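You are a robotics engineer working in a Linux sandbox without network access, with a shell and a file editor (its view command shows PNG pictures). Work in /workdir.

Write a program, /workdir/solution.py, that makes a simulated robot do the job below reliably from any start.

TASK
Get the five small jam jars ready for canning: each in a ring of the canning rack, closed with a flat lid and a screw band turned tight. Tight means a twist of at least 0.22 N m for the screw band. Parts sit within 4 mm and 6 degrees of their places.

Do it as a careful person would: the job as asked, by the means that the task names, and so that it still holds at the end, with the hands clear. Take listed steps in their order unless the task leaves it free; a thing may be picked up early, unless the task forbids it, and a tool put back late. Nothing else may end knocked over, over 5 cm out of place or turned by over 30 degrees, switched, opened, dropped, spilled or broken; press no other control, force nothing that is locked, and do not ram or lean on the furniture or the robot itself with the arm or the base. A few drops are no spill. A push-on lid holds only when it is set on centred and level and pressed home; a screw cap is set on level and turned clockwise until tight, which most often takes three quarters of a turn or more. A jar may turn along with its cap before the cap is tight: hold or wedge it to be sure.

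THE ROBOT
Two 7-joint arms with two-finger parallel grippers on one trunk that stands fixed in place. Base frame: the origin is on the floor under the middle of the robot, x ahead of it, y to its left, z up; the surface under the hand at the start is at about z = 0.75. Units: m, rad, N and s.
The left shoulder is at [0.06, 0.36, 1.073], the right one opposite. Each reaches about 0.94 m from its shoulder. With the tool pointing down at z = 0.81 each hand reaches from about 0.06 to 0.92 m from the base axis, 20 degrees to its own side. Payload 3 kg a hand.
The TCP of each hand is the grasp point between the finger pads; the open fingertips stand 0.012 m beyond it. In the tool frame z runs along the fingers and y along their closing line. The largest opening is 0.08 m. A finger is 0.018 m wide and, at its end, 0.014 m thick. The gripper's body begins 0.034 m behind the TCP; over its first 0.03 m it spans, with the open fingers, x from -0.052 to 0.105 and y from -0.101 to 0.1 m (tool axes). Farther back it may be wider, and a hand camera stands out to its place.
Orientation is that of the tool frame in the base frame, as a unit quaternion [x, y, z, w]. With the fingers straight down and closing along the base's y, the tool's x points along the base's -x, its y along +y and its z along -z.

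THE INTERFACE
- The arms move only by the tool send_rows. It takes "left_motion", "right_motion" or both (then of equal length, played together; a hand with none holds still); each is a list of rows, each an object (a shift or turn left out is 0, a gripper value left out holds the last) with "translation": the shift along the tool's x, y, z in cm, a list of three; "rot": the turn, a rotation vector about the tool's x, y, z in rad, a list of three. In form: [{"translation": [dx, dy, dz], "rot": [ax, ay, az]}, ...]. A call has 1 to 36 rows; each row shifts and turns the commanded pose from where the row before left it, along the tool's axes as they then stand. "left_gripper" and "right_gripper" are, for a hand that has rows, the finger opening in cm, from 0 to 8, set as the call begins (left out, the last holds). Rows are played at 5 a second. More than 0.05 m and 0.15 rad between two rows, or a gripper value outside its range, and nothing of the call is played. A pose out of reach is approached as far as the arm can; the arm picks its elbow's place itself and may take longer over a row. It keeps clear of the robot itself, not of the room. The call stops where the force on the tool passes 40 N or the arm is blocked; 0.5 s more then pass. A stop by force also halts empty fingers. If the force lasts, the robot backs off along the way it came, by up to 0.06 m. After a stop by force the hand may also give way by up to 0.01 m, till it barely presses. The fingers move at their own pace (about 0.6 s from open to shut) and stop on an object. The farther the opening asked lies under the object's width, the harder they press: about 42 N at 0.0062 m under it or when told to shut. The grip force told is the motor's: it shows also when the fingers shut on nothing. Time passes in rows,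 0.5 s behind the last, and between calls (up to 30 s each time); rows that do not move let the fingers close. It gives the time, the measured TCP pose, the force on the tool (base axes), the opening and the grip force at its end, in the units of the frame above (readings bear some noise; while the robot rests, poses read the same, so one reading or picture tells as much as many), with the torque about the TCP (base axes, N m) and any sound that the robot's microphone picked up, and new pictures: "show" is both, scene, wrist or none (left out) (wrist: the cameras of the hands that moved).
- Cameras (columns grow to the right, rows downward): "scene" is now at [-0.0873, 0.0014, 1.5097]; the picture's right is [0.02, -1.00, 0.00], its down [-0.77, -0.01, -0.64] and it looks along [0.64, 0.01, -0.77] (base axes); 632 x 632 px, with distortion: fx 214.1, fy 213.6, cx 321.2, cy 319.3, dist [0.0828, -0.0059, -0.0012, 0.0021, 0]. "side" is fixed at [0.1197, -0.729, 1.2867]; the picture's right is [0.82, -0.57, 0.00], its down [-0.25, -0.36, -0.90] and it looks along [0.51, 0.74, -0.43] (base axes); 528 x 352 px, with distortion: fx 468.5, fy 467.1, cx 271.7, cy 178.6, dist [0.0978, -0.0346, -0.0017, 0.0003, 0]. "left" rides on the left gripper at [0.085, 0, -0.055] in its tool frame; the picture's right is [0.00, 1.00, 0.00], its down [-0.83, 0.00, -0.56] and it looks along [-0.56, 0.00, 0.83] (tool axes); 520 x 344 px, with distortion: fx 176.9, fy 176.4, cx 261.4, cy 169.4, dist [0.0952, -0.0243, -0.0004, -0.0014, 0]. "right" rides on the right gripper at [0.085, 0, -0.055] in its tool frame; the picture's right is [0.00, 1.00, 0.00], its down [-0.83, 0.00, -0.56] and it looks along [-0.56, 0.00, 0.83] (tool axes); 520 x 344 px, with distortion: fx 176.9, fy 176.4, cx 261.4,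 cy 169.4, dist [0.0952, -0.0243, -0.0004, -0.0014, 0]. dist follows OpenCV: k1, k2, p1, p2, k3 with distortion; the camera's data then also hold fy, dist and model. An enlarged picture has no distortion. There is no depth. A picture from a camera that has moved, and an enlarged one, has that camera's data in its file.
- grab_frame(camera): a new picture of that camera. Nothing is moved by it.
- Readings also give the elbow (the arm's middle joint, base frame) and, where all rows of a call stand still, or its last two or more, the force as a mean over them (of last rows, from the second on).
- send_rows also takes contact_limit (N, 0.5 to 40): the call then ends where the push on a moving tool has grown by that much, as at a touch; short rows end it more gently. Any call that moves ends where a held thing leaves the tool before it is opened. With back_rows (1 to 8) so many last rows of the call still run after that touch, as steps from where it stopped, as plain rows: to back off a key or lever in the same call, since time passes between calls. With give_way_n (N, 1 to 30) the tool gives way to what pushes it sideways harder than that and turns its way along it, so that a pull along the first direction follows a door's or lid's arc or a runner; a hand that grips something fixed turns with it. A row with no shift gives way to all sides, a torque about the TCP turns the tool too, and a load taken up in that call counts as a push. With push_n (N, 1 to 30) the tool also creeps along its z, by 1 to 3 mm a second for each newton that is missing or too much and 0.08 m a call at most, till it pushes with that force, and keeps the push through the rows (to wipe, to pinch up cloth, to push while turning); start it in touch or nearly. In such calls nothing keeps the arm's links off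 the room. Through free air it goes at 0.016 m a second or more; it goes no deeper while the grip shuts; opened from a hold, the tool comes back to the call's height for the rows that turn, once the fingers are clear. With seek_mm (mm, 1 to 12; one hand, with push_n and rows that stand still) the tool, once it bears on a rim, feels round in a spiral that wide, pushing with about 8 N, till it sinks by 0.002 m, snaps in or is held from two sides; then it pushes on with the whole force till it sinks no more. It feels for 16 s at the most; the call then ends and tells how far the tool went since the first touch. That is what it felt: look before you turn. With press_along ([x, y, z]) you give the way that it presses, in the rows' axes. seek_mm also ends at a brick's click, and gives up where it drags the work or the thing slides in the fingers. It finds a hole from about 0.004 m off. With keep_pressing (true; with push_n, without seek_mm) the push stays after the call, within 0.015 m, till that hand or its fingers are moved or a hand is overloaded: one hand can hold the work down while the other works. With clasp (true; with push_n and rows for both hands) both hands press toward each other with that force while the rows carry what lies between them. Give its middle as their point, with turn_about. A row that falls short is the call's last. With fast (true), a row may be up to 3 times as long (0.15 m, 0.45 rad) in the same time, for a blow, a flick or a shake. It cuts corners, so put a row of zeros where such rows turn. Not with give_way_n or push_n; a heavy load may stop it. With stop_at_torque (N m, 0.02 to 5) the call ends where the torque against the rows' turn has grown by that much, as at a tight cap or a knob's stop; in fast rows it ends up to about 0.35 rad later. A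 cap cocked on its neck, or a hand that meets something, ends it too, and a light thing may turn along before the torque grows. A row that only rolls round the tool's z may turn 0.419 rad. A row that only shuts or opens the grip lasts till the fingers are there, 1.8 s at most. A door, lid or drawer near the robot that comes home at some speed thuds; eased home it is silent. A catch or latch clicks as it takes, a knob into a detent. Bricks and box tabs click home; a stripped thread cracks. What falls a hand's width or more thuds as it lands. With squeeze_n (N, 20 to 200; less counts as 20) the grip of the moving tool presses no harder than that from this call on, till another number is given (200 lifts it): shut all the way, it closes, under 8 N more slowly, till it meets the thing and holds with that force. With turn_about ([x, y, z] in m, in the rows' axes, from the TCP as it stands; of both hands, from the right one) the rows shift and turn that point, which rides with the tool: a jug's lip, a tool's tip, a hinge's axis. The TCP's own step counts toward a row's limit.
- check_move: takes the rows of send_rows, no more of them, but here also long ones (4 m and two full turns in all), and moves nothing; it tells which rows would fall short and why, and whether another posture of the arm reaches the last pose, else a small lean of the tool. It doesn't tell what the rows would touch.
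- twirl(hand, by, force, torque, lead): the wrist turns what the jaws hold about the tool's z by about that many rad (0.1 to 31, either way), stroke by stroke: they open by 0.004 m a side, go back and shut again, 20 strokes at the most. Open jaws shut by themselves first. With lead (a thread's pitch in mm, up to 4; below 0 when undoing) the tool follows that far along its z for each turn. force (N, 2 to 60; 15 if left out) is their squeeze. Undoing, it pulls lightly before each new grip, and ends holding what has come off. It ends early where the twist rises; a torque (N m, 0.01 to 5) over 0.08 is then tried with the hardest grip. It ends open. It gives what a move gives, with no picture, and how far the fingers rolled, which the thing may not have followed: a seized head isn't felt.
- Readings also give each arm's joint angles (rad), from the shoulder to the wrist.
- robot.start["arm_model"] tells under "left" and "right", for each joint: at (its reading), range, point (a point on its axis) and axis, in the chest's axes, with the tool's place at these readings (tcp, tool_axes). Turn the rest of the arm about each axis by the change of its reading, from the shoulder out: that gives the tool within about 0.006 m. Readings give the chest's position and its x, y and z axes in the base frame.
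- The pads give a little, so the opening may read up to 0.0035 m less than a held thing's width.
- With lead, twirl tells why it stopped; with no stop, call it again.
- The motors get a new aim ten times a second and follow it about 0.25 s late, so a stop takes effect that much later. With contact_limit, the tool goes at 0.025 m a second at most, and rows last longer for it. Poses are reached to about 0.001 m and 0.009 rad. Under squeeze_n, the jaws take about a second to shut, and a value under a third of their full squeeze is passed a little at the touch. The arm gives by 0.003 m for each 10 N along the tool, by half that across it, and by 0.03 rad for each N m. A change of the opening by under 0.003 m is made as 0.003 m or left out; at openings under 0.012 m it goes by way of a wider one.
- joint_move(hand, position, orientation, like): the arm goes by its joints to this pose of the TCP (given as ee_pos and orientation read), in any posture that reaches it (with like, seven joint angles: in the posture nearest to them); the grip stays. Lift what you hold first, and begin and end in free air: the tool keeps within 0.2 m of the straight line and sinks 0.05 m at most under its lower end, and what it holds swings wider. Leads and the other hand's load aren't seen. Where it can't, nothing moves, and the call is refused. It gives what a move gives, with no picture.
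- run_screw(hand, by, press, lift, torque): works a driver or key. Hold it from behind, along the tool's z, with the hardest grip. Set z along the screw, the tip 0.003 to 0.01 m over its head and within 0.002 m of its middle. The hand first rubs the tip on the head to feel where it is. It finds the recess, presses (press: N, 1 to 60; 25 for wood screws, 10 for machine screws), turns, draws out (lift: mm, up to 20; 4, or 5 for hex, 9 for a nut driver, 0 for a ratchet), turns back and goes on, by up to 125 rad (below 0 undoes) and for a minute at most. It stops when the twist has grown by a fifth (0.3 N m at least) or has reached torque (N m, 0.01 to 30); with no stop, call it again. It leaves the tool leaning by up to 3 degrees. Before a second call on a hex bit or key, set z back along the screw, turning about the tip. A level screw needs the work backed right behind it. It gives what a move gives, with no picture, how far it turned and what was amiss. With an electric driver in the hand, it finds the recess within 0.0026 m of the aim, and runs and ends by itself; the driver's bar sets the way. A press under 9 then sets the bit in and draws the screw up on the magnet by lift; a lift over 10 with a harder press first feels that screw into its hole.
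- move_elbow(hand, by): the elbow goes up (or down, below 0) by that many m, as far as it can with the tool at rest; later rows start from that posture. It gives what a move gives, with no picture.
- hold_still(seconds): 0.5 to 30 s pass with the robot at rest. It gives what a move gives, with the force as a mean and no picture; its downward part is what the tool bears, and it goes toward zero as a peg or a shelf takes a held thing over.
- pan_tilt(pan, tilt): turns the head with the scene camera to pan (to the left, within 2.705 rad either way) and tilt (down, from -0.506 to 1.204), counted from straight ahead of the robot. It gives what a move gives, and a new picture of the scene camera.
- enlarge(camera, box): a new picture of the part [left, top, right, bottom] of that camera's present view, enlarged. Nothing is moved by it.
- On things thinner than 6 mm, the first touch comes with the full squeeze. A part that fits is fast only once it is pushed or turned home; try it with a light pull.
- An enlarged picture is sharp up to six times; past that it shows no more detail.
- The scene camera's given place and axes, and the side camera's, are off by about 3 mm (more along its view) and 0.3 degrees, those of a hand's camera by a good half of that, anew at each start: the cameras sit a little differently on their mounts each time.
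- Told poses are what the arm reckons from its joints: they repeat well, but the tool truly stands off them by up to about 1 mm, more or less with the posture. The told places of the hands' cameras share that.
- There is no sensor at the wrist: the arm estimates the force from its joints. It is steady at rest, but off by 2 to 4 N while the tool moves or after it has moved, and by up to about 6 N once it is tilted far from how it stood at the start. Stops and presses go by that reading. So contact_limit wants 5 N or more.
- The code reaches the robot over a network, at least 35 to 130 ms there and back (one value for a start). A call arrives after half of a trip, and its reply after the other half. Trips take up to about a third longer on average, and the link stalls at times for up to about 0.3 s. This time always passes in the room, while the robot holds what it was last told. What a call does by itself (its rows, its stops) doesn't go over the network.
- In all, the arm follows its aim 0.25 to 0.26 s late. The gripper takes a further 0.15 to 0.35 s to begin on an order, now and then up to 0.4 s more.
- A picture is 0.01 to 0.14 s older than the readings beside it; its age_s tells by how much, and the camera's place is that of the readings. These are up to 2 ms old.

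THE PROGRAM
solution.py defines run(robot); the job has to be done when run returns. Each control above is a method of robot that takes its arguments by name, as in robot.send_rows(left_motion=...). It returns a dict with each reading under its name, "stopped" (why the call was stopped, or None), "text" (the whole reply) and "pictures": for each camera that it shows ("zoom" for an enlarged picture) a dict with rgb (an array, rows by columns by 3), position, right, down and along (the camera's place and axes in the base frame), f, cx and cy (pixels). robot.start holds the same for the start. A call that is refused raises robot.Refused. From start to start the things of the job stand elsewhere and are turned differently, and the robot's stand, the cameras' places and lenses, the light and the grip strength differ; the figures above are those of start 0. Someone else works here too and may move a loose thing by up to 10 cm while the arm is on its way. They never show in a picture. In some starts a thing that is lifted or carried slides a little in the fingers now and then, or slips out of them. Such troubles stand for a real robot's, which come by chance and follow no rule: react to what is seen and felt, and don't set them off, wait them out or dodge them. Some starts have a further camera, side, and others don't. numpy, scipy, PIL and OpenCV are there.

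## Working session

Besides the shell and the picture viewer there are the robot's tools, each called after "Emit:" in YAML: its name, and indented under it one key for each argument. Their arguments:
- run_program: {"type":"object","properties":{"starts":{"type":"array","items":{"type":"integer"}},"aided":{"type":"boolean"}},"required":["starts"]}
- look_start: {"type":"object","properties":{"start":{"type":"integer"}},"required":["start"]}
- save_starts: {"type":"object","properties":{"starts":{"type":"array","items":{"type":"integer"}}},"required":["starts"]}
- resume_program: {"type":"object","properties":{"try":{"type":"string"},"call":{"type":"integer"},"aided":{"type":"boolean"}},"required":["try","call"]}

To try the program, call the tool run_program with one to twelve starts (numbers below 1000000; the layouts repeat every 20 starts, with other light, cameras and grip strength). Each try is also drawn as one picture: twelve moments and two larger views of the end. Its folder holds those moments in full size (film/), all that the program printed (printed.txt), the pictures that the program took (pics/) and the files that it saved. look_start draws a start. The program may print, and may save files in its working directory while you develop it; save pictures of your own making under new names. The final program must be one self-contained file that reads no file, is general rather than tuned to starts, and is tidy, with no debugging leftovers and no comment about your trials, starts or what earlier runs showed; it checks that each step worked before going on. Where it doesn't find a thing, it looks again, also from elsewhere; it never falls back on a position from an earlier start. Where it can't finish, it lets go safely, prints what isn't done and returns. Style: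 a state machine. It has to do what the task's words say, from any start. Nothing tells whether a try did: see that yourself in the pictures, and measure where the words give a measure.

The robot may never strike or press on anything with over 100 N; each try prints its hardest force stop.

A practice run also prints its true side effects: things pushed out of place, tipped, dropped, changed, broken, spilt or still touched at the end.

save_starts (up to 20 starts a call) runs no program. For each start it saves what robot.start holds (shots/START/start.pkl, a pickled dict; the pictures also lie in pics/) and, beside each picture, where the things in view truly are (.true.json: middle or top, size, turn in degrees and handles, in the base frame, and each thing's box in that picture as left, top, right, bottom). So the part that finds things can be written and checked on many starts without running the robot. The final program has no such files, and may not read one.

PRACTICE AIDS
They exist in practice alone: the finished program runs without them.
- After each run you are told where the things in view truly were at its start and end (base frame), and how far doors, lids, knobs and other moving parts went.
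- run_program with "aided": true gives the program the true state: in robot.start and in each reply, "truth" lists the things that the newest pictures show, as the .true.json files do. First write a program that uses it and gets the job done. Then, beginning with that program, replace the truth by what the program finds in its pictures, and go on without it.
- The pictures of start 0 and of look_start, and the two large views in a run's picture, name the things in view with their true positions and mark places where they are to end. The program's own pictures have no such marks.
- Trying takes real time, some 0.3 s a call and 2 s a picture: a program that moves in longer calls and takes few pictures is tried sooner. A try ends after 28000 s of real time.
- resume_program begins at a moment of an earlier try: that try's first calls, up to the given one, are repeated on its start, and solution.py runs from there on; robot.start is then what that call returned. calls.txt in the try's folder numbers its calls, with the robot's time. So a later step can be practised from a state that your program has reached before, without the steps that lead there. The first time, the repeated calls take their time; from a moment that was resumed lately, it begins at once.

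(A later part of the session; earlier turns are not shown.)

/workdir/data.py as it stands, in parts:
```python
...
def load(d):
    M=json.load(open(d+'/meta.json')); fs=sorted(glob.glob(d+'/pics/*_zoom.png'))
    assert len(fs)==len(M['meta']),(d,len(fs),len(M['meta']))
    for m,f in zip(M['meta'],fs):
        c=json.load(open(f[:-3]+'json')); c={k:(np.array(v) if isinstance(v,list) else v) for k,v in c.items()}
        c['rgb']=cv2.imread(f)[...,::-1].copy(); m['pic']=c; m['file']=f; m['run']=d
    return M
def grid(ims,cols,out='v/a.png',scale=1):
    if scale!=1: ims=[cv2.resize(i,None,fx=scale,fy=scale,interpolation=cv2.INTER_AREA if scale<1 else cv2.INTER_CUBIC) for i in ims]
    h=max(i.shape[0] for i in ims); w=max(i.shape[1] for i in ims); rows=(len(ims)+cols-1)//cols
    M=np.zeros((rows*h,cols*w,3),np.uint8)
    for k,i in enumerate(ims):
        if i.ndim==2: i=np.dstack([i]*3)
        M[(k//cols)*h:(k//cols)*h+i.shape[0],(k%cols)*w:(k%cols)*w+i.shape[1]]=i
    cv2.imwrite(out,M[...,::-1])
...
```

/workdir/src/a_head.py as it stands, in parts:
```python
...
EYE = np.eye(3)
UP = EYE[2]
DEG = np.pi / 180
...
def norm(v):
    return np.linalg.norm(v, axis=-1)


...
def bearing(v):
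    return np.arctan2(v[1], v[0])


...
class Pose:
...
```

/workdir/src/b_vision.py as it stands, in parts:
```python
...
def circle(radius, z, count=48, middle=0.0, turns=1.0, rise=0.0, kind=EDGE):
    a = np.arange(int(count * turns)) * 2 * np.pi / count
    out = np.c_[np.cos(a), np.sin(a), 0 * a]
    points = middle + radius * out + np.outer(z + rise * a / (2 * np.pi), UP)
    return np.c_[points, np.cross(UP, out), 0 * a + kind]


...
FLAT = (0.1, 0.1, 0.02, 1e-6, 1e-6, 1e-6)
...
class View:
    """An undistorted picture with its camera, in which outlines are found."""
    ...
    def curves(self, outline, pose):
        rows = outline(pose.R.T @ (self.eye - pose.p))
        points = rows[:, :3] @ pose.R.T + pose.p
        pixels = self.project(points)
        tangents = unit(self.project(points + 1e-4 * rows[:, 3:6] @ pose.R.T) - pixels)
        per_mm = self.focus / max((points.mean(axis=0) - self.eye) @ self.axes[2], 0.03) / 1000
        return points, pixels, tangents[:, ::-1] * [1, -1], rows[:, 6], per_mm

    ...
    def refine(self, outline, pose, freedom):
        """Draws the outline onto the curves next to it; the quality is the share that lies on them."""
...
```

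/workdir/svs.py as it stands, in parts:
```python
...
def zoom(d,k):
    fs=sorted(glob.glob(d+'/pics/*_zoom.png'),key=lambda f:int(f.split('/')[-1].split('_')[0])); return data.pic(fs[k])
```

```bash
cd /workdir && cat src/f_job.py; cat dev.py; cat build.sh tr.sh lg.sh
```

```text
# ---------------------------------------------------------------- the job

@dataclass(eq=False)
class Load:
    thing: Thing
    grip: Part
    in_hand: Pose

    def points(self):
        rims = np.vstack([circle(self.grip.radius, z, 12)[:, :3] for z in (0, self.grip.height)])
        return rims @ self.in_hand.R.T + self.in_hand.p


@dataclass(eq=False)
class Plan:
    hand: Hand
    grip: Part
    pose: Pose
    tilt: float
    cost: float


LOOK_BACK = 0.07        # from a part's top back along the tool to the TCP, when looking at it
OVER_ALL = 0.865        # an empty hand travels with all of it above this
GRIP_TILTS = np.array([0, 8, -8, 16, -16, 24, -24, 32]) * DEG
RIGHTING_TILTS = np.array([60, 65, 70]) * DEG
SCREW_PUSH = 10
TWIST = 0.33            # aimed at; the task asks for 0.22
MAX_TROUBLES = 25


class Job:
    """The state machine.  Each state does one step, checks it and names the next state."""

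    def __init__(self, robot):
        self.robot = robot
        self.readings = dict(robot.start)
        self.left, self.right = (Hand(robot, side, self.readings) for side in ("left", "right"))
        self.hands = (self.left, self.right)
        self.seen = self.lid_stands = self.head_lens = self.jar = None
        self.misses = []

    def run(self):
        state, troubles = self.survey, 0
        while state is not None:
            try:
                state = state()
            except (Trouble, self.robot.Refused) as trouble:
                print("Trouble:", trouble)
                troubles += 1
                self.let_go()
                state = self.survey if troubles < MAX_TROUBLES else self.give_up

    # ------------------------------------------------------------ states

    def survey(self):
        """Looks over the table and chooses the jar to work on: one that is begun comes first."""
        for hand in self.hands:
            self.park(hand)
        if self.head_lens is None:
            self.head_lens = self.robot.pan_tilt(pan=0.0, tilt=0.8)["pictures"]["scene"]
        f, cx, cy = (self.head_lens[key] for key in ("f", "cx", "cy"))
        boxes = [[int(v) for v in (cx + f * u, cy - f * 0.27, cx + f * (u + 0.6), cy + f * 0.33)] for u in (-0.8, -0.3, 0.2)]
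        pictures = [self.robot.enlarge(camera="scene", box=box)["pictures"]["zoom"] for box in boxes]
        self.seen = Survey(View(stitch(pictures)), self.seen and self.seen.rack)
        if self.lid_stands is None:
            self.lid_stands = [lid.pose.p for lid in self.seen.all(LID)]
        if len(self.seen.racked) == JARS:
            print("All five jars stand closed in the rack.")
            return None
        part = next((part for part in (CLOSED_JAR, LIDDED_JAR) if self.seen.all(part)), OPEN_JAR)
        self.jar = self.choose(part, lambda p: norm((p - [0.4, 0, 0])[:2]) - 0.3 * (p[0] < 0.49))
        return self.fetch_jar

    def fetch_jar(self):
        """Stands the jar upright on a free spot in front of the board."""
        if not (self.jar.stands and self.good_work_spot(self.jar.pose.p)):
            plan = self.approach(self.hands if self.jar.stands else [self.left], self.jar)
            self.take(plan, self.jar)
            self.set_down(plan.hand, self.work_spot())
        self.calibrate(self.right)
        return {OPEN_JAR: self.put_lid, LIDDED_JAR: self.check_lid, CLOSED_JAR: self.screw}[self.jar.part]

    def put_lid(self):
        lid = self.choose(LID, lambda p: -p[1])
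        self.take(self.approach([self.right], lid), lid)
        return self.seat_lid

    def seat_lid(self):
        hand = self.right
        view = self.hover(hand, lid_top, hand.roll(hand.pose))
        self.note_jar(view.locate(jar_mouth, [Pose(self.jar.pose.p, R) for R in spun([EYE], 8)], 0.015, FLAT))
        seat = self.holding_at(hand, self.jar.pose.point(LID_SEAT))
        hand.move(seat.moved(0.006 * UP), step=0.02)
        hand.settle(seat.moved(0.006 * UP))
        hand.move(seat.moved(0.001 * UP), step=0.002)
        self.release(hand)
        self.jar.part = LIDDED_JAR
        return self.check_lid

    def check_lid(self):
        hand = self.right
        roll = hand.roll(hand.pose)
        self.travel(hand, hand.upright(self.jar.pose.point(JAR_HEIGHT + 0.05), roll), LID.opening)
        view = hand.look(self.jar.pose.point(JAR_HEIGHT), 0.05)
        lid = find_near(view, lid_top, self.jar.pose.moved(LID_SEAT * UP), 0.015)
        if lid.quality < SEEN or lid.tilt > 4 * DEG:
            raise Trouble("the lid does not sit on the jar")
        return self.put_band

    def put_band(self):
        hand = self.right
        band = self.choose(BAND, lambda p: p[0] - 0.3 * p[1])
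        plan = self.approach([hand], band)
        self.take(plan, band)
        if plan.tilt:
            self.set_down(hand, self.free_spot())
            return self.put_band
        view = self.hover(hand, band_top, MAX_ROLL)
        self.note_jar(find_near(view, lid_top, self.jar.pose.moved(LID_SEAT * UP), 0.015))
        seat = self.holding_at(hand, self.jar.pose.point(BAND_SEAT))
        above = seat.moved((LID_SEAT + LID_HEIGHT + 0.003 - BAND_SEAT) * UP)
        hand.move(above, step=0.02)
        hand.settle(above)
        if hand.feel(seat, 0.01, 6, 0.002) > 0.0115:
            raise Trouble("the band does not go over the lid")
        self.jar.part = CLOSED_JAR
        self.stroke(hand, 2 * MAX_ROLL)
        return self.screw

    def screw(self):
        """Runs the band down until it sinks no more and takes the jar along."""
        hand = self.right
        for _ in range(5):
            band = self.see_band(hand, MAX_ROLL)
            angle = max(0, band.p[2] - TABLE - BAND_SEAT) * 2 * np.pi / THREAD_PITCH + 60 * DEG
            self.close_on(hand, BAND, Thing(BAND, band), hand.upright(band.point(BAND.grip_height), MAX_ROLL))
            self.stroke(hand, min(angle, 2 * MAX_ROLL))
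            if angle < 2 * MAX_ROLL:
                return self.tighten
        raise Trouble("the band does not run down")

    def tighten(self):
        """Lifts the jar by its band, holds it with the left hand and twists."""
        top, side = self.right, self.left
        roll = 125 * DEG - top.middle_yaw(self.jar.pose.p)
        self.see_band(top, roll)
        spot = self.jar.pose.p
        hold = self.side_hold(spot)
        ready = Pose(hold.point(-0.14), hold.R)
        self.travel(side, ready, MAX_OPENING)
        self.close_on(top, JAR_BY_BAND, self.jar, top.upright(self.jar.pose.point(JAR_BY_BAND.grip_height), roll))
        self.seen.things.remove(self.jar)
        top.move(top.pose.moved((hold.p[2] - 0.027 - TABLE) * UP), step=0.025)
        self.check_hold(top)
        side.move(Pose(hold.point(-0.045), hold.R))
        if side.feel(hold, 0.003, 10, 0.005) > 0.003:
            raise Trouble("the left hand met the jar")
        tight = self.twist(top, side)
        side.move(ready)
        self.set_down(top, spot)
        if not tight:
            raise Trouble("the band is not tight")
        return self.rack

    def rack(self):
        """Stands the closed jar in the farthest free ring."""
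        free = [p for p in ring_places(self.seen.rack) if all(norm(p - taken) > 0.03 for taken in self.seen.racked)]
        goal = max(free, key=lambda p: p[0])
        into = self.plan(self.hands, JAR_BY_BAND, Pose(goal, EYE), self.room(self.jar))
        hand = into.hand
        self.calibrate(hand)
        place = min(ring_places(self.see_rack(hand)), key=lambda p: norm(p - goal))
        self.take(self.approach([hand], self.jar, JAR_BY_BAND, [into.tilt], hand.roll(into.pose)), self.jar)
        into = self.plan([hand], JAR_BY_BAND, Pose(place, EYE), self.room(), [into.tilt], hand.roll(into.pose))
        self.carry(hand, into.pose.moved((RING_TOP + 0.008) * UP))
        self.measure_load(hand, hand.look([hand.pose.p, place], 0.045), closed_top)
        seat = self.holding_at(hand, place)
        hand.move(seat.moved((RING_TOP + 0.001) * UP))
        hand.settle(seat.moved((RING_TOP + 0.001) * UP))
        if hand.feel(seat.moved(-0.004 * UP), 0.008) > 0.012:
            raise Trouble("the jar does not go into its ring")
        self.release(hand)
        hand.move(Pose(hand.pose.point(-0.04), hand.pose.R))
        return self.survey

    def give_up(self):
        print("Not done:", JARS - len(self.seen.racked), "of the jars are not closed and in the rack.")
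        for hand in self.hands:
            self.park(hand)

    # ------------------------------------------------------------ choosing

    def room(self, apart_from=None):
        return Room(self.seen, self.lid_stands, apart_from)

    def choose(self, part, cost):
        """The cheapest thing of this kind; one at a place where a step has failed comes later."""
        things = self.seen.all(part)
        if not things:
            raise Trouble(f"no {part.name} is in sight")
        return min(things, key=lambda t: cost(t.middle) + sum(norm((t.middle - p)[:2]) < 0.04 for p in self.misses))

    def side_hold(self, spot):
        """The left hand's pose for holding a jar that has been lifted off this spot."""
        return Pose(at_height(spot, TABLE + 0.118), turn(-95 * DEG * UP) @ turn(-85 * DEG * EYE[1]) @ DOWN)

    def work_room(self, spot):
        hold, points, room = self.side_hold(spot), hand_points(MAX_OPENING), self.room(self.jar)
        return min(room.clearance(Pose(spot, EYE), circle(0.06, 0.03, 16)[:, :3]),
                   *(room.clearance(Pose(hold.point(back), hold.R), points) for back in np.linspace(0, -0.14, 5)))

    def good_work_spot(self, p):
        return 0.36 < p[0] < 0.45 and -0.17 < p[1] < 0.1 and self.work_room(at_height(p, TABLE)) > 0.005

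    def work_spot(self):
        spots = [np.array([x, y, TABLE]) for x in (0.41, 0.38) for y in (-0.05, 0.0, -0.1, 0.05, -0.14)]
        return max(spots, key=lambda spot: min(self.work_room(spot), 0.015))

    def free_spot(self):
        spots = [np.array([x, y, TABLE]) for x in (0.43, 0.37) for y in (-0.22, -0.3, -0.14, -0.38)]
        room = self.room()
        return max(spots, key=lambda spot: min(room.clearance(Pose(spot, EYE), circle(0.11, 0.02, 24)[:, :3]), 0.02))

    def plan(self, hands, grip, pose, room, tilts=None, roll=None):
        """The best way for one of these hands to hold a part in this pose."""
        lying = pose.tilt > 45 * DEG
        if tilts is None:
            tilts = RIGHTING_TILTS if lying else GRIP_TILTS
        base, points = Pose(pose.p, swing(UP, pose.axis)), hand_points(grip.opening)
        plans = []
        for hand, tilt, spin in itertools.product(hands, tilts, steps(72 if lying else 36)):
            tool = base.then(grip_in_part(grip.grip_height, spin, tilt))
            stretch = max(hand.stretch(tool), hand.stretch(tool.moved(0.06 * UP)))
            if tool.axis[2] > -0.72 or stretch > MAX_STRETCH or abs(hand.roll(tool)) > MAX_ROLL:
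                continue
            gap = min(room.clearance(Pose(tool.point(back), tool.R), points) for back in (0, -0.03))
            usual = hand.sign * 45 * DEG if roll is None else roll
            cost = (max(0, 0.012 - gap) * 150 + max(0, 0.003 - gap) * 600 + max(0, stretch - 0.68) * 12
                    + 0.4 * bool(tilt) + abs(tilt) + 0.1 * abs(hand.roll(tool) - usual) + 0.5 * stretch)
            plans.append(Plan(hand, grip, tool, tilt, cost))
        if not plans:
            self.misses.append(pose.p)
            raise Trouble(f"a {grip.name} is out of reach")
        return min(plans, key=lambda plan: plan.cost)

    # ------------------------------------------------------------ moving

    def travel(self, hand, goal, opening=None):
        """Brings an empty hand to the goal, over the top of everything."""
        start, points = hand.pose, hand_points(MAX_OPENING)
        ends = [pose.moved(max(0, OVER_ALL - pose.p[2] - (points @ pose.R[2]).min()) * UP) for pose in (start, goal)]
        if norm((goal.p - start.p)[:2]) < 0.03 and norm(turn_between(start.R, goal.R)) < 0.3:
            ends = []
        hand.move(*(end for end, pose in zip(ends, (start, goal)) if end.p[2] > pose.p[2] + 0.002), goal, opening=opening)

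    def park(self, hand):
        if norm(hand.pose.p - hand.home.p) > 0.02:
            self.travel(hand, hand.home)
            hand.straighten()

    def make_way_for(self, hand):
        self.park(self.right if hand is self.left else self.left)

    def carry(self, hand, goal):
        """Brings a load to the goal as low as the things on the way allow."""
        start, room = hand.pose, self.room()
        points = np.vstack([hand_points(hand.opening), hand.load.points()])
        enough = np.clip(min(room.clearance(pose, points) for pose in (start, goal)) - 0.001, 0.005, 0.012)
        lane = [None] + [np.array([0.42, y, 0]) for y in (start.p[1], goal.p[1])]
        for rise, via in itertools.product(np.arange(0, 0.16, 0.015), lane):
            z = max(start.p[2], goal.p[2]) + rise
            stops = [Pose(at_height(pose.p, z), pose.R) for pose in (start, goal)]
            if via is not None:
                straight = hand.way(*stops)
                stops.insert(1, Pose(at_height(via, z), straight[len(straight) // 2].R))
            poses = [pose for a, b in zip(stops, stops[1:]) for pose in hand.way(a, b, step=0.02)]
            if all(room.clearance(pose, points) > enough and hand.stretch(pose) < MAX_STRETCH + 0.008 for pose in poses):
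                break
        hand.move(*stops, goal, step=0.03)
        self.check_hold(hand)

    def holding_at(self, hand, p):
        """The hand's pose that stands its load upright at p, with the least turn."""
        held = hand.pose.then(hand.load.in_hand)
        return Pose(p, held.upright().R).then(hand.load.in_hand.inverse())

    # ------------------------------------------------------------ looking

    def approach(self, hands, thing, grip=None, tilts=None, roll=None):
        """Goes over the thing and looks, until it shows where the hand is about to take it."""
        part, room = thing.part, self.room(thing)
        plan = self.plan(hands, grip or part, thing.pose, room, tilts, roll)
        hand = plan.hand
        self.make_way_for(hand)
        for _ in range(4):
            back = LOOK_BACK + max(0.0, part.height - plan.grip.grip_height)
            self.travel(hand, Pose(plan.pose.point(-back), plan.pose.R), plan.grip.opening)
            seen = FINDERS[part](hand.look([thing.pose.p, thing.pose.point(part.height)], 0.06), thing)
            if seen.quality < SEEN:
                self.misses.append(thing.middle)
                raise Trouble(f"the {part.name} is not where it was")
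            thing.pose = seen if seen.tilt > 5 * DEG else self.on_its_floor(part, seen)
            if part == LID:
                grip = LID if thing.pose.p[2] > BOARD + 0.008 else FLAT_LID
            before, plan = plan, self.plan([hand], grip or part, thing.pose, room, tilts, hand.roll(plan.pose))
            if norm(plan.pose.p - before.pose.p) < 0.015 and norm(turn_between(plan.pose.R, before.pose.R)) < 12 * DEG:
                return plan
        raise Trouble(f"the {part.name} does not show the same twice")

    def on_its_floor(self, part, seen):
        """An upright part's pose, with the height of what it stands on where that is plain."""
        p = seen.point(part.height) - part.height * UP
        over = 0.009 if part == CLOSED_JAR else 0.003
        return Pose(next((at_height(p, z) for z in (LID_STAND, BOARD, TABLE) if -0.003 < p[2] - z < over), p), EYE)

    def note_jar(self, seen):
        if seen.quality < SEEN:
            raise Trouble("the jar is not where it stood")
        self.jar.pose = Pose(at_height(seen.p, TABLE), EYE)

    def calibrate(self, hand):
        """Finds how far the hand's camera sits off its told place, from two opposite views of the jar."""
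        self.make_way_for(hand)
        if hand.camera_error is not None:
            return
        seen = []
        for roll in (-90 * DEG * hand.sign, 90 * DEG * hand.sign):
            self.travel(hand, hand.upright(self.jar.pose.point(JAR_HEIGHT + 0.05), roll))
            jar = find_standing_jar(hand.look(self.jar.pose.point(JAR_HEIGHT), 0.05), self.jar, 0.02)
            self.note_jar(jar)
            seen.append((jar.p, hand.pose.R))
        (p0, R0), (p1, R1) = seen
        if norm(p0 - p1) > 0.014:
            raise Trouble("the jar has moved between two looks")
        self.jar.pose = Pose(at_height((p0 + p1) / 2, TABLE), EYE)
        hand.camera_error = (R0.T @ (p0 - self.jar.pose.p) + R1.T @ (p1 - self.jar.pose.p)) / 2

    def measure_load(self, hand, view, outline):
        """Measures how the load sits between the fingers."""
        seen = find_near(view, outline, hand.pose.then(hand.load.in_hand), rises=(0.0, -0.004))
        if seen.quality < SEEN:
            raise Trouble(f"the {hand.load.grip.name} has moved in the fingers")
        hand.load.in_hand = hand.pose.inverse().then(seen)

    def hover(self, hand, outline, roll):
        """Holds the load over the jar, and gives a picture that shows both."""
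        top = self.jar.pose.point(JAR_HEIGHT)
        self.carry(hand, hand.upright(top + (0.05 + hand.load.grip.grip_height) * UP, roll))
        view = hand.look([hand.pose.point(0.005), top], 0.036)
        self.measure_load(hand, view, outline)
        return view

    def see_band(self, hand, roll):
        """Looks at the band on the jar from above."""
        goal = hand.upright(self.jar.pose.point(CLOSED_HEIGHT + 0.035), roll)
        if norm(hand.pose.p - goal.p) < 0.06:
            hand.move(Pose(goal.p, hand.pose.R), opening=BAND.opening)
            hand.spin(roll - hand.roll(hand.pose))
        self.travel(hand, goal, BAND.opening)
        view = hand.look(self.jar.pose.point(JAR_HEIGHT), 0.05)
        band = find_near(view, band_top, self.jar.pose.moved(BAND_SEAT * UP), 0.015, (0.0, 0.005))
        self.note_jar(Pose(band.point(BAND_HEIGHT / 2), EYE, band.quality))
        return band

    def see_rack(self, hand):
        middle = self.seen.rack.p
        R = turn(bearing(middle - hand.shoulder) * UP) @ DOWN
        camera = Pose(np.zeros(3), R).then(hand.camera)
        self.travel(hand, Pose(middle - camera.p - 0.27 * unit(camera.axis - 0.25 * UP), R), MAX_OPENING)
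        guesses = [Pose(middle, turn(a * DEG * UP) @ self.seen.rack.R) for a in (-2, 0, 2)]
        rack = hand.look(middle, 0.135).locate(rack_plate, guesses, 0.02, SWIVELLED)
        if rack.quality < 0.25:
            raise Trouble("the rack is not where it was")
        return rack

    # ------------------------------------------------------------ taking and putting

    def close_on(self, hand, grip, thing, tool):
        """Comes down along the tool and shuts the fingers on the thing."""
        above = Pose(tool.point(-FINGERTIP - 0.01 - max(0.0, grip.height - grip.grip_height)), tool.R)
        hand.move(above, opening=grip.opening, step=0.03)
        hand.settle(above, 0.0015)
        if hand.feel(tool, 0.003, step=0.005) > 0.003:
            self.misses.append(thing.middle)
            raise Trouble(f"the fingers met something at the {grip.name}")
        hand.settle(tool, 0.001)
        hand.grip(0)
        if not hand.holds(grip):
            self.misses.append(thing.middle)
            raise Trouble(f"the fingers did not shut on the {grip.name}")
        hand.load = Load(thing, grip, hand.pose.inverse().then(thing.pose))
        hand.load.in_hand.p[1] = 0.0

    def take(self, plan, thing):
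        hand = plan.hand
        self.close_on(hand, plan.grip, thing, plan.pose)
        self.seen.things.remove(thing)
        hand.move(hand.pose.moved(0.025 * UP), step=0.015)
        self.check_hold(hand)

    def check_hold(self, hand):
        if not hand.holds(hand.load.grip):
            raise Trouble(f"the {hand.load.grip.name} has slipped out")

    def set_down(self, hand, spot):
        """Stands the load on this spot of the table.  A jar held from the side is turned upright on the way."""
        load = hand.load
        tilt = np.arctan2(load.in_hand.axis[0], -load.in_hand.axis[2])
        if tilt > 45 * DEG:
            self.carry(hand, Pose(spot + 0.1 * UP, DOWN))
            R = turn(90 * DEG * UP) @ turn(tilt * EYE[1]) @ DOWN
            goal = Pose(spot, Pose(spot, R @ load.in_hand.R).upright().R).then(load.in_hand.inverse())
            hand.move(Pose(hand.pose.p, goal.R), goal.moved(0.012 * UP), step=0.025)
        else:
            R = self.plan([hand], load.grip, Pose(spot, EYE), self.room(), [tilt], hand.roll(hand.pose)).pose.R
            goal = Pose(spot, Pose(spot, R @ load.in_hand.R).upright().R).then(load.in_hand.inverse())
            self.carry(hand, goal.moved(0.012 * UP))
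        hand.feel(goal.moved(-0.006 * UP), 0.009, 6, 0.003)
        self.check_hold(hand)
        self.release(hand)
        load.thing.pose, load.thing.stands = Pose(spot, EYE), True
        self.seen.things.append(load.thing)
        hand.move(Pose(hand.pose.point(-0.05), hand.pose.R))

    def release(self, hand):
        hand.grip(hand.load.grip.opening)
        hand.load = None

    def let_go(self):
        for hand in self.hands:
            if hand.load is not None and hand.opening > 0.02:
                hand.feel(hand.pose.moved(-0.15 * UP), 0)
            hand.load = None
            hand.grip(MAX_OPENING)
            hand.send(hand.rows([Pose(hand.pose.point(-0.05), hand.pose.R)]))

    # ------------------------------------------------------------ screwing

    def stroke(self, hand, angle):
        """Turns the held band clockwise about its own axis, pressing it on, and lets go."""
        held, count = hand.load.in_hand, int(angle / 0.135) + 1
        rows = [{"rot": (-held.axis * angle / count).tolist()}] * count
        hand.send(rows, push_n=SCREW_PUSH, turn_about=held.point(BAND_HEIGHT / 2).tolist())
        hand.send([{"translation": [0, 0, -100 * GIVE * SCREW_PUSH]}])
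        self.release(hand)

    def twist(self, top, side):
        """Turns the band in small steps against the other hand, until that hand bears the twist."""
        def torque():
            self.readings.update(self.robot.hold_still(seconds=0.5))
            return -side.reading("torque")[2]

        start = top.pose
        for _ in range(4):
            free = torque()
            side.grip(0)
            if not side.holds(OPEN_JAR):
                raise Trouble("the left hand does not hold the jar")
            for _ in range(22):
                top.spin(-2.5 * DEG)
                loaded = torque()
                if loaded - free > TWIST:
                    break
            self.check_hold(top)
            side.grip(MAX_OPENING)
            if loaded - max(free, torque()) > 0.9 * TWIST:
                return True
            top.move(start)
        return False


def run(robot):
    Job(robot).run()


# ---- development only
import pickle as _pk, time as _time, traceback as _tb
np.set_printoptions(precision=1, suppress=True, linewidth=220)
_D = dict(truth=None, n=0, pic=-1, fits=[], t=0)
def _mm(v): return np.array2string(np.array(v) * 1000, precision=1, separator=',').replace(' ', '')
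class _Spy:
    def __init__(s, robot): s._r = robot; s.start = robot.start; s.Refused = robot.Refused
    def __getattr__(s, name):
        def call(**kw):
            _D['n'] += 1
            r = getattr(s._r, name)(**kw)
            if r.get('truth'): _D['truth'] = r['truth']
            if 'time_s' in r: _D['t'] = r['time_s']
            if name == 'enlarge': _D['pic'] += 1
            snd = [l[:90] for l in r['text'].split('\n') if 'sound' in l.lower() or 'heard' in l.lower() or 'out of reach' in l]
            snd += [f'{k}={r[k]}' for k in r if k not in s.start and k not in ('truth', 'stopped', 'text', 'pictures')]
            if name == 'hold_still': print(f"    #{_D['n']} still Tl{r['left_torque'][2]} Tr{r['right_torque'][2]} Fr{r['right_contact_force']} w{r['right_gripper_width']*1000:.1f} g{r['right_gripper_force']}", *snd)
            if name == 'joint_move': print(f"    #{_D['n']} joint_move {kw['hand']}", *snd)
            if name == 'send_rows':
                for h in ('left', 'right'):
                    if h + '_motion' in kw:
                        o = ' '.join(f"{k.split('_')[-1] if 'gripper' in k else k}={v:.1f}" for k, v in kw.items() if not k.endswith('motion') and k != 'turn_about')
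                        st = (r['stopped'] or '').replace('the force on the tool changed by as much as was asked', 'TOUCH').replace("; the commanded pose now lies on the row's line", '')
                        print(f"    #{_D['n']} t{r['time_s']:.0f} {h[0]} n{len(kw[h+'_motion'])} {o} p{_mm(r[h+'_ee_pos'])} F{r[h+'_contact_force']} w{r[h+'_gripper_width']*1000:.1f} q7 {r[h+'_joint angles'][6]:.2f}", st, *snd)
            return r
        return call
def _wrap_state(name):
    f = getattr(Job, name)
    def g(self):
        print(f"== {name} #{_D['n']} t{_D['t']:.0f}"); return f(self)
    setattr(Job, name, g)
for _n in ('survey', 'fetch_jar', 'put_lid', 'seat_lid', 'check_lid', 'put_band', 'screw', 'tighten', 'rack', 'give_up', 'let_go', 'search', 'recover'):
    if hasattr(Job, _n): _wrap_state(_n)
_loc = View.locate
_names = {id(lidded_top): ('lidded', 'lid', 0.074), id(closed_top): ('closed', 'band', 0.070)}
def _locate(self, outline, guesses, span, freedom, keep=4):
    r = _loc(self, outline, guesses, span, freedom, keep)
    if self.rgb.shape[1] < 1000:
        nm = outline.__name__; key = nm.split('_')[0]; h = {'jar': 0.037, 'lid': 0.002, 'band': 0.0075, 'rack': 0.012, 'closed': 0.037}.get(key, 0); e = ''
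        if key == 'closed': key = 'jar'
        if id(outline) in _names: nm, key, h = _names[id(outline)]
        tt = [t for t in _D['truth'] or [] if key in t['name']]
        if tt:
            t = min(tt, key=lambda t: norm(r.point(h) - t['centre'])); e = f"err {_mm(r.point(h) - t['centre'])} truetilt {t['tilt']}"
        print(f"  fit pic{_D['pic']} {nm} q{r.quality:.2f} p{_mm(r.p)} tilt{r.axis[:2] / DEG} {e}")
        _D['fits'].append(dict(pic=_D['pic'], eye=self.eye, name=nm, guess=(guesses[0].p, guesses[0].R), res=(r.p, r.R, r.quality), truth=_D['truth']))
    return r
View.locate = _locate
_sv = Survey.__init__
def _survey(self, *a, **k):
    _sv(self, *a, **k)
    print(f"  survey pic{_D['pic']} rack{_mm(self.rack.p[:2])} q{self.rack.quality:.2f} racked{len(self.racked)}", *(f"{n}:" + ' '.join(f"({x.pose.p[0]*100:.0f},{x.pose.p[1]*100:.0f} q{x.pose.quality*100:.0f})" for x in self.all(p)) for n, p in (('C', CLOSED_JAR), ('L', LIDDED_JAR), ('O', OPEN_JAR), ('B', BAND), ('l', LID)) if self.all(p)))
    _D['fits'].append(dict(pic=_D['pic'], name='survey', truth=_D['truth']))
Survey.__init__ = _survey
_plan = Job.plan
def _plan2(self, hands, part, *a, **k):
    p = _plan(self, hands, part, *a, **k); print(f"  plan {part.name} {p.hand.side} tilt{p.tilt/DEG:.0f} roll{p.hand.roll(p.pose)/DEG:.0f} cost{p.cost:.2f} stretch{p.hand.stretch(p.pose):.3f}"); return p
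Job.plan = _plan2
_ih = Job.measure_load
def _ih2(self, hand, *a, **k):
    b = hand.load.in_hand; _ih(self, hand, *a, **k); c = hand.load.in_hand
    print(f"  inhand {hand.load.grip.name} p{_mm(c.p)} was{_mm(b.p)} tilt{(c.axis - b.axis) / DEG}")
Job.measure_load = _ih2
_cal = Job.calibrate
def _cal2(self, hand):
    new = hand.camera_error is None; _cal(self, hand)
    if new: print('  calib', hand.side, _mm(hand.camera_error))
Job.calibrate = _cal2
MAX_TROUBLES = 6
def run(robot):
    t0 = _time.time()
    try: Job(_Spy(robot)).run()
    except Exception: print(_tb.format_exc())
    _pk.dump(_D['fits'], open('fits.pkl', 'wb'))
    print('end', _D['n'], _D['t'], round(_time.time() - t0)); print('\n' * 4000)
#!/bin/sh
cd /workdir && cat src/[a-y]_*.py > sol.py && cat sol.py $1 > solution.py
#!/bin/sh
# tr.sh RUN: troubles with the state they came in
for d in /workdir/runs/$1_start*; do echo "${d##*start}:"; grep -E '^(==|Trouble|Trace|end|All|Not)' $d/printed.txt | awk '/^==/{if($2!="let_go"&&$2!="recover"){s=$2 $3}; if($2=="rack")n++; next} /^Trouble/{print "  "n+0, s, substr($0,10,130); next} {print "  "substr($0,1,60)}'; done
#!/bin/sh
# lg.sh RUN START [from-pattern] [n]: log lines
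f=$(ls -d /workdir/runs/$1_start$2)/printed.txt
if [ -n "$3" ]; then grep -v '^$' $f | grep -m1 -A${4:-30} -- "$3" | cut -c1-${5:-210}; else grep -E '^(==|Trouble|Trace|end|All|Not)' $f | cut -c1-150 | awk '/^==/{printf "%s%s ",substr($2,1,5),$3;next}{print "\n  "$0}'; fi
```

```bash
cd /workdir && ./tr.sh 014; cat svs.py; cat kin.py; ls runs | tail -20; nproc
```

```text
62:
  0 put_band#35 the jar is not where it stood
  1 put_band#158 the jar is not where it stood
  2 put_band#285 the jar is not where it stood
  3 put_band#416 the jar is not where it stood
  4 fetch_jar#508 the open jar does not show the same twice
  4 fetch_jar#526 the open jar does not show the same twice
  Not done: 1 of the jars are not closed and in the rack.
  end 541 987.8 1336
64:
  3 rack#324 the right hand did not get through: None
  4 rack#367 a closed jar is out of reach
  5 rack#419 a closed jar is out of reach
  6 rack#475 a closed jar is out of reach
  7 rack#529 a closed jar is out of reach
  8 rack#586 a closed jar is out of reach
  Not done: 3 of the jars are not closed and in the rack.
  end 605 1049.4 1431
68:
  3 rack#318 the right hand did not get through: None
  4 rack#363 the right hand did not get through: None
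  5 rack#406 the right hand did not get through: None
  6 rack#449 the right hand did not get through: None
  7 rack#491 the right hand did not get through: None
  8 rack#533 the right hand did not get through: None
  Not done: 3 of the jars are not closed and in the rack.
  end 542 1031.8 1424
70:
  0 put_band#43 the jar is not where it stood
  1 put_band#163 the jar is not where it stood
  All five jars stand closed in the rack.
  end 580 1097.0 1489
71:
  1 rack#93 the rack is not where it was
  2 rack#145 the rack is not where it was
  3 rack#189 the rack is not where it was
  4 rack#235 the rack is not where it was
  5 rack#286 the rack is not where it was
  6 rack#330 the rack is not where it was
  Not done: 5 of the jars are not closed and in the rack.
  end 341 649.2 842
72:
  2 fetch_jar#222 the left hand did not get through: None
  5 rack#539 the right hand did not get through: None
  7 rack#648 the right hand did not get through: None
  8 rack#719 the right hand did not get through: stopped in row 22 (right hand): the force on the tool passed its limit at 40 N (the readings a
  9 rack#784 the right hand did not get through: None
  9 fetch_jar#807 the open jar is not where it was
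  Not done: 4 of the jars are not closed and in the rack.
  end 817 1462.3 2086
76:
  0 put_band#37 the jar is not where it stood
  1 rack#107 the left hand did not get through: None
  All five jars stand closed in the rack.
  end 568 1036.2 1471
79:
  0 put_band#36 the jar is not where it stood
  1 put_band#159 the jar is not where it stood
  3 put_band#389 the jar is not where it stood
  4 fetch_jar#480 the open jar does not show the same twice
  4 fetch_jar#498 the open jar does not show the same twice
  4 fetch_jar#516 the open jar does not show the same twice
  Not done: 1 of the jars are not closed and in the rack.
  end 531 1004.5 1390
from sol import *
import data,glob,pickle,sys
def surveys(d):
    F=pickle.load(open(d+'/fits.pkl','rb')); fs=sorted(glob.glob(d+'/pics/*_zoom.png'),key=lambda f:int(f.split('/')[-1].split('_')[0]))
    for f in F:
        if f['name']=='survey': yield f['pic'],[data.pic(x) for x in fs[f['pic']-2:f['pic']+1]],f['truth']
def zoom(d,k):
    fs=sorted(glob.glob(d+'/pics/*_zoom.png'),key=lambda f:int(f.split('/')[-1].split('_')[0])); return data.pic(fs[k])
import numpy as np
from scipy.spatial.transform import Rotation as Rot
def rodr(ax,a):
    K=np.array([[0,-ax[2],ax[1]],[ax[2],0,-ax[0]],[-ax[1],ax[0],0]])
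    return np.eye(3)+np.sin(a)*K+(1-np.cos(a))*K@K
class Kin:
    def __init__(s,start,h):
        m=start['arm_model'][h]; c=np.array(start['chest position'])
        s.q0=np.array(m['at']); s.lo,s.hi=np.array(m['range']).T
        s.pt=np.array(m['point'])+c; s.ax=np.array(m['axis']); s.ax/=np.linalg.norm(s.ax,axis=1)[:,None]
        s.tcp=np.array(m['tcp'])+c; s.R0=Rot.from_matrix(np.array(m['tool_axes']).T).as_matrix()
    def fk(s,q):
        R=np.eye(3);t=np.zeros(3);P=[];A=[]
        for i in range(7):
            p=R@s.pt[i]+t;a=R@s.ax[i];P.append(p);A.append(a)
            Q=rodr(a,q[i]-s.q0[i]);R=Q@R;t=Q@(t-p)+p
        return R@s.tcp+t,R@s.R0,np.array(P),np.array(A)
    def ik(s,p,R,q,n=100,ref=None):
        q=np.array(q,float)
        for k in range(n):
            x,Q,P,A=s.fk(q)
            e=np.r_[p-x,0.3*Rot.from_matrix(R@Q.T).as_rotvec()]
            J=np.vstack([np.cross(A,x-P).T,0.3*A.T])
            Ji=J.T@np.linalg.inv(J@J.T+1e-4*np.eye(6))
            dq=Ji@e
            if ref is not None and k<n-15: dq+=(np.eye(7)-Ji@J)@(0.2*(ref-q))
            dq*=min(1,0.3/(abs(dq).max()+1e-9))
            q=np.clip(q+dq,s.lo,s.hi)
        return q,np.linalg.norm(e)
009_start50
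009_start51
009_start52
009_start56
010_start65
011_start5
012_start60
012_start61
012_start65
013_start60
013_start61
013_start65
014_start62
014_start64
014_start68
014_start70
014_start71
014_start72
014_start76
014_start79
2
```

```bash
cd /workdir && for s in 62 70 76 79; do echo "--- $s"; grep -B6 -m3 'the jar is not where it stood' runs/014_start$s/printed.txt | grep -E 'fit|inhand|Trouble' | cut -c1-200; done; echo; grep -h 'fit.* lid_top' runs/014_start*/printed.txt | awk '{print $4}' | sort | uniq -c | awk '{printf "%s:%s ", $2, $1}'
```

```text
--- 62
  fit pic10 band_top q0.62 p[410.8,-50.9,875.4] tilt[ 0.1 -0.2] err [-0.2,1.1,0.9] truetilt 0
  inhand band p[0.3,-0.4,13.8] was[0.1,0.,15.1] tilt[ 0.3  0.4 -0. ]
  fit pic10 lid_top q0.20 p[418.,-46.2,821.5] tilt[1.4 7.9] err [7.1,6.1,-0.5] truetilt 0
Trouble: the jar is not where it stood
  fit pic31 band_top q0.62 p[409.5,-47.7,873.3] tilt[ 0.5 -0.5] err [0.6,1.2,0.8] truetilt 0
  inhand band p[0.2,-0.8,16.] was[0.7,0.,15.1] tilt[0.1 0.6 0. ]
  fit pic31 lid_top q0.19 p[414.1,-41.9,822.3] tilt[-9.  -0.5] err [4.8,7.1,0.2] truetilt 0
Trouble: the jar is not where it stood
  fit pic50 band_top q0.62 p[411.3,-49.1,875.4] tilt[ 0.2 -0.4] err [0.3,0.9,0.9] truetilt 0
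  inhand band p[0.8,-0.7,13.7] was[0.3,0.,15.] tilt[ 0.2  0.2 -0. ]
  fit pic50 lid_top q0.29 p[410.9,-50.3,821.6] tilt[4.6 4.2] err [0.1,0.8,-0.4] truetilt 0
Trouble: the jar is not where it stood
--- 70
  fit pic11 band_top q0.67 p[412.2,-47.2,874.6] tilt[ 0.5 -0. ] err [0.2,-0.2,0.1] truetilt 0
  inhand band p[-0.4,0.1,14.] was[-0.4,0.,14.6] tilt[0.  0.2 0. ]
  fit pic11 lid_top q0.24 p[414.6,-46.9,818.2] tilt[1.2 0.9] err [3.7,2.2,-3.8] truetilt 0
Trouble: the jar is not where it stood
  fit pic30 band_top q0.66 p[410.5,-49.7,874.5] tilt[ 0.2 -0.4] err [0.6,0.3,0.] truetilt 0
  inhand band p[-0.,0.1,13.8] was[0.1,0.,14.6] tilt[0.  0.4 0. ]
  fit pic30 lid_top q0.30 p[411.5,-47.5,821.8] tilt[4.6 3.7] err [0.7,0.6,-0.2] truetilt 0
Trouble: the jar is not where it stood
--- 76
  fit pic10 band_top q0.63 p[410.,-47.5,874.] tilt[-0.3 -0.1] err [1.,0.5,1.5] truetilt 0
  inhand band p[1.6,0.1,13.8] was[0.8,0.,15.5] tilt[ 0.2  0.  -0. ]
  fit pic10 lid_top q0.28 p[410.1,-46.9,822.4] tilt[4.6 4.1] err [1.3,0.3,0.4] truetilt 0
Trouble: the jar is not where it stood
--- 79
  fit pic10 band_top q0.66 p[409.,-45.7,874.8] tilt[ 0.1 -0.4] err [1.,1.2,0.3] truetilt 0
  inhand band p[1.2,-0.3,14.1] was[0.1,0.,14.8] tilt[0.1 0.1 0. ]
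  fit pic10 lid_top q0.28 p[408.6,-45.8,822.3] tilt[4.7 1.8] err [1.8,1.3,0.3] truetilt 0
Trouble: the jar is not where it stood
  fit pic31 band_top q0.67 p[409.5,-47.9,874.] tilt[-0.3  0.1] err [0.5,1.1,0.5] truetilt 0
  inhand band p[0.5,-0.4,14.7] was[-0.3,0.,15.1] tilt[ 0.1 -0.   0. ]
  fit pic31 lid_top q0.30 p[411.,-46.9,822.6] tilt[3.1 2.1] err [1.1,2.2,0.6] truetilt 0
Trouble: the jar is not where it stood
  fit pic65 band_top q0.66 p[408.1,-47.1,874.5] tilt[-0.1  0.4] err [0.1,1.,0.] truetilt 0
  inhand band p[0.4,-0.6,14.1] was[-0.5,0.,14.9] tilt[ 0.1 -0.   0. ]
  fit pic65 lid_top q0.33 p[408.8,-47.1,822.1] tilt[5.2 1.6] err [1.,0.9,0.1] truetilt 0
Trouble: the jar is not where it stood

q0.19:1 q0.20:1 q0.24:1 q0.28:2 q0.29:1 q0.30:3 q0.33:1 q0.34:1 q0.35:4 q0.36:5 q0.37:1 q0.38:1 q0.39:2 q0.41:2 q0.42:2 q0.43:3 q0.44:1 q0.45:3 q0.46:7 q0.47:8 q0.48:4 q0.49:1 q0.50:3 q0.51:2 q0.52:5 q0.53:5 q0.54:2 q0.55:2 q0.56:3 q0.57:9 q0.58:6 q0.59:2 q0.60:6 q0.61:5 q0.62:4 q0.63:2 q0.64:2 q0.65:2 q0.66:1 q0.68:1 q0.69:1 q0.70:1 q0.72:1 
```

```bash
cd /workdir && cat data.py; python3 -c "
from svs import *
ims=[zoom('runs/014_start62',k)['rgb'] for k in (8,10)]+[zoom('runs/014_start71',k)['rgb'] for k in (14,15)]
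data.grid(ims,2)
" ; ./lg.sh 014 71 '== rack' 22
```

```text
import json,glob,cv2,numpy as np
from scipy.spatial.transform import Rotation as Rot
def load(d):
    M=json.load(open(d+'/meta.json')); fs=sorted(glob.glob(d+'/pics/*_zoom.png'))
    assert len(fs)==len(M['meta']),(d,len(fs),len(M['meta']))
    for m,f in zip(M['meta'],fs):
        c=json.load(open(f[:-3]+'json')); c={k:(np.array(v) if isinstance(v,list) else v) for k,v in c.items()}
        c['rgb']=cv2.imread(f)[...,::-1].copy(); m['pic']=c; m['file']=f; m['run']=d
    return M
def grid(ims,cols,out='v/a.png',scale=1):
    if scale!=1: ims=[cv2.resize(i,None,fx=scale,fy=scale,interpolation=cv2.INTER_AREA if scale<1 else cv2.INTER_CUBIC) for i in ims]
    h=max(i.shape[0] for i in ims); w=max(i.shape[1] for i in ims); rows=(len(ims)+cols-1)//cols
    M=np.zeros((rows*h,cols*w,3),np.uint8)
    for k,i in enumerate(ims):
        if i.ndim==2: i=np.dstack([i]*3)
        M[(k//cols)*h:(k//cols)*h+i.shape[0],(k%cols)*w:(k%cols)*w+i.shape[1]]=i
    cv2.imwrite(out,M[...,::-1])
def proj(c,P):
    D=np.asarray(P)-c['position']; z=D@c['along']
    return np.stack([c['cx']+c['f']*(D@c['right'])/z,c['cy']+c['f']*(D@c['down'])/z],-1)
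def pic(f):
    c=json.load(open(f[:-3]+'json')); c={k:(np.array(v) if isinstance(v,list) else v) for k,v in c.items()}
    c['rgb']=cv2.imread(f)[...,::-1].copy(); return c
def rect(c,o,ex,ey,hx,hy,res,tick=0.01,gain=1):
    X,Y=np.meshgrid(np.arange(-hx,hx,res),np.arange(-hy,hy,res))
    uv=proj(c,np.array(o)+X[...,None]*np.array(ex)+Y[...,None]*np.array(ey)).astype(np.float32)
    im=cv2.remap(c['rgb'],uv[...,0],uv[...,1],cv2.INTER_CUBIC); im=np.clip(im*float(gain),0,255).astype(np.uint8)
    for x in np.arange(-0.2,0.2,tick):
        for y in np.arange(-0.2,0.2,tick):
            cv2.drawMarker(im,(int(round((x+hx)/res)),int(round((y+hy)/res))),(0,255,0) if abs(x)+abs(y)>1e-6 else (0,255,255),cv2.MARKER_CROSS,5)
    return im
== rack #93 t180
  plan closed jar left tilt-8 roll42 cost0.95 stretch0.685
    #94 t185 r n17  p[317.6,-579.5,1000.5] F[-0.8, 1.0, 0.6] w68.0 q7 -0.25  right joints allow a turn about the tool's z of=[3.665, -3.84]
    #95 t189 l n21  p[411.4,-51.8,873.8] F[-0.5, 0.1, 2.1] w79.8 q7 -2.49  left joints allow a turn about the tool's z of=[1.222, -5.061]
  fit pic14 closed q0.61 p[412.2,-50.1,749.] tilt[0. 0.] err [1.2,0.9,-1.] truetilt 0
    #97 t196 l n27  p[412.5,-49.6,874.] F[1.3, 0.7, 1.7] w79.8 q7 0.41  left joints allow a turn about the tool's z of=[4.363, -1.92]
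  fit pic15 closed q0.64 p[411.4,-53.3,748.7] tilt[0. 0.] err [0.4,-2.3,-1.3] truetilt 0
  calib left [0.3,-1.6,1.1]
    #99 t199 l n11 gripper=8.0 p[715.4,144.5,952.5] F[-0.1, 0.3, 0.5] w79.8 q7 -0.32  left joints allow a turn about the tool's z of=[3.665, -2.618]
  fit pic16 rack_plate q0.22 p[752.5,131.9,768.5] tilt[-0.  0.] err [-2.5,0.9,6.5] truetilt 0
Trouble: the rack is not where it was
== let_go #100 t199
    #101 t200 l n1 gripper=8.0 p[715.4,144.6,952.8] F[0.5, 0.6, 0.9] w79.8 q7 -0.32  left_mean force=[0.67, 0.55, 0.99] right_mean force=[0.31, 0.41, 0.29] left joints allow a turn about the tool's z of=[3.665,
    #102 t201 l n3  p[715.7,144.3,1002.7] F[0.5, -0.4, 0.5] w79.8 q7 -0.28  left joints allow a turn about the tool's z of=[3.665, -2.618]
    #103 t203 r n1 gripper=8.0 p[318.,-578.9,1000.4] F[0.1, 0.4, 0.3] w79.8 q7 -0.25  left_mean force=[0.24, -0.58, 0.66] right_mean force=[0.07, 0.41, 0.35] right joints allow a turn about the tool's z of=[3.6
    #104 t204 r n3  p[318.8,-578.6,1050.7] F[0.1, 0.7, 0.4] w79.8 q7 -0.26  right joints allow a turn about the tool's z of=[3.665, -3.84]
== survey #104 t204
    #105 t208 l n15  p[318.3,578.9,1002.7] F[1.0, -0.3, 0.1] w79.8 q7 -0.05  left joints allow a turn about the tool's z of=[3.84, -3.665]
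    #106 joint_move left
    #107 t211 r n3  p[319.7,-579.6,999.5] F[-0.4, 1.1, -0.3] w79.8 q7 -0.27  right joints allow a turn about the tool's z of=[3.665, -3.84]
  survey pic19 rack[753.6,130.7] q0.37 racked0 C:(41,-5 q49) O:(70,44 q55) (82,31 q68) (84,42 q64) (81,62 q0) B:(68,-33 q46) (80,-6 q39) (70,-25 q67) (75,-35 q58) l:(60,-27 q55) (60,-19 q66) (60,-4 q56) (60,-11
== fetch_jar #110 t211
== screw #110 t211
```

```bash
cd /workdir && sed -i "s/if k not in s.start and k not in ('truth', 'stopped', 'text', 'pictures')\]/if k not in s.start and k not in ('truth', 'stopped', 'text', 'pictures') and 'allow a turn' not in k and 'mean force' not in k]/" dev.py && sed -i 's/| cut -c1-${5:-210}/| sed -E "s\/ +(left|right)_mean force.*\/\/; s\/ +(left|right) joints allow[^]]*]\/\/" | cut -c1-${5:-210}/' lg.sh && cat lg.sh && python3 -c "
from svs import *
ims=[zoom('runs/014_start62',k)['rgb'] for k in (8,10)]+[zoom('runs/014_start71',k)['rgb'] for k in (16,)]+[zoom('runs/014_start70',k)['rgb'] for k in (11,)]
data.grid(ims,2)
"
```

```text
#!/bin/sh
# lg.sh RUN START [from-pattern] [n]: log lines
f=$(ls -d /workdir/runs/$1_start$2)/printed.txt
if [ -n "$3" ]; then grep -v '^$' $f | grep -m1 -A${4:-30} -- "$3" | sed -E "s/ +(left|right)_mean force.*//; s/ +(left|right) joints allow[^]]*]//" | cut -c1-${5:-210}; else grep -E '^(==|Trouble|Trace|end|All|Not)' $f | cut -c1-150 | awk '/^==/{printf "%s%s ",substr($2,1,5),$3;next}{print "\n  "$0}'; fi
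```

View /workdir/v/a.png

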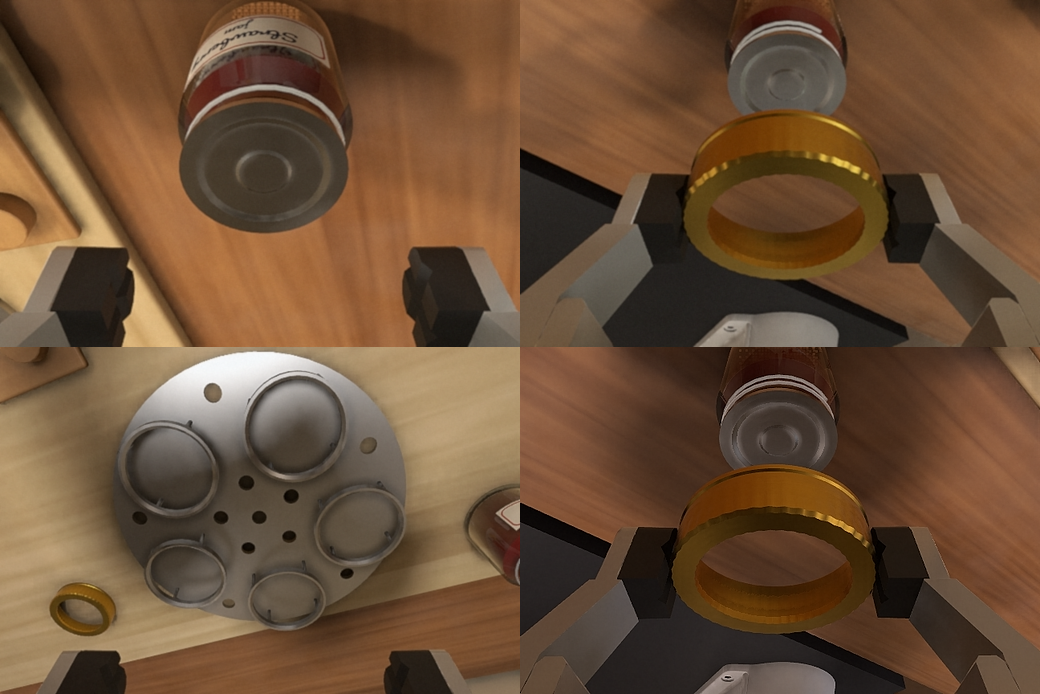

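```bash
cd /workdir && cat > ov.py <<'EOF'
from svs import *
import pickle
def fits(d): return pickle.load(open(d+'/fits.pkl','rb'))
def viewof(d,f):
    p=zoom(d,f['pic']); return View(p,f['eye']-p['position'])
def overlay(v,items,scale=2,crop=None):
    im=cv2.resize(np.clip(v.rgb*1.3,0,255).astype(np.uint8),None,fx=scale,fy=scale,interpolation=cv2.INTER_CUBIC)
    allp=[]
    for outline,pose,col in items:
        px=v.curves(outline,pose)[1]; allp.append(px)
        for q in px: cv2.circle(im,tuple(int(round((c+0.5)*scale*4-2)) for c in q),3,col,-1,cv2.LINE_AA,2)
    if crop:
        c=(np.vstack(allp).mean(0)*scale).astype(int); x0=int(np.clip(c[0]-crop,0,max(0,im.shape[1]-2*crop))); y0=int(np.clip(c[1]-crop,0,max(0,im.shape[0]-2*crop))); im=im[y0:y0+2*crop,x0:x0+2*crop]
    return im
EOF
python3 -c "
from ov import *
ims=[]
for d,k in (('runs/014_start62',10),('runs/014_start70',11),('runs/014_start79',10)):
    f=[f for f in fits(d) if f['pic']==k and f['name']=='lid_top'][0]
    v=viewof(d,f); t=min([t for t in f['truth'] if 'lid' in t['name']],key=lambda t:norm(np.array(t['centre'])-f['res'][0]))
    tp=Pose(np.array(t['centre'])-0.002*UP,EYE); r=v.refine(lid_top,tp,FLAT); print(r.quality,(r.p-tp.p)*1000)
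    ims.append(overlay(v,[(lid_top,r,(0,255,0))],3,250))
d='runs/014_start71'; f=[f for f in fits(d) if f['pic']==16][0]; v=viewof(d,f)
print([t for t in f['truth'] if 'rack' in t['name']], bearing(f['guess'][1][:,0])/DEG, bearing(f['res'][1][:,0])/DEG)
ims.append(overlay(v,[(rack_plate,Pose(*f['res']),(0,255,0))],1.5,250))
data.grid(ims,2)
"
```

```text
0.3471911461588588 [0.33374831 0.37438838 0.72086778]
0.3141737629749724 [1.31702777 0.77247993 1.23280853]
0.41315824439857873 [ 0.79004555  0.71825195 -0.02666027]
[{'name': 'canning rack', 'centre': [0.755, 0.131, 0.774], 'size': [0.224, 0.224, 0.025], 'yaw': -90.0, 'tilt': 0, 'foot_top_z': [0.762, 0.787]}] -1.846882811821531 -0.01711247680549993
```

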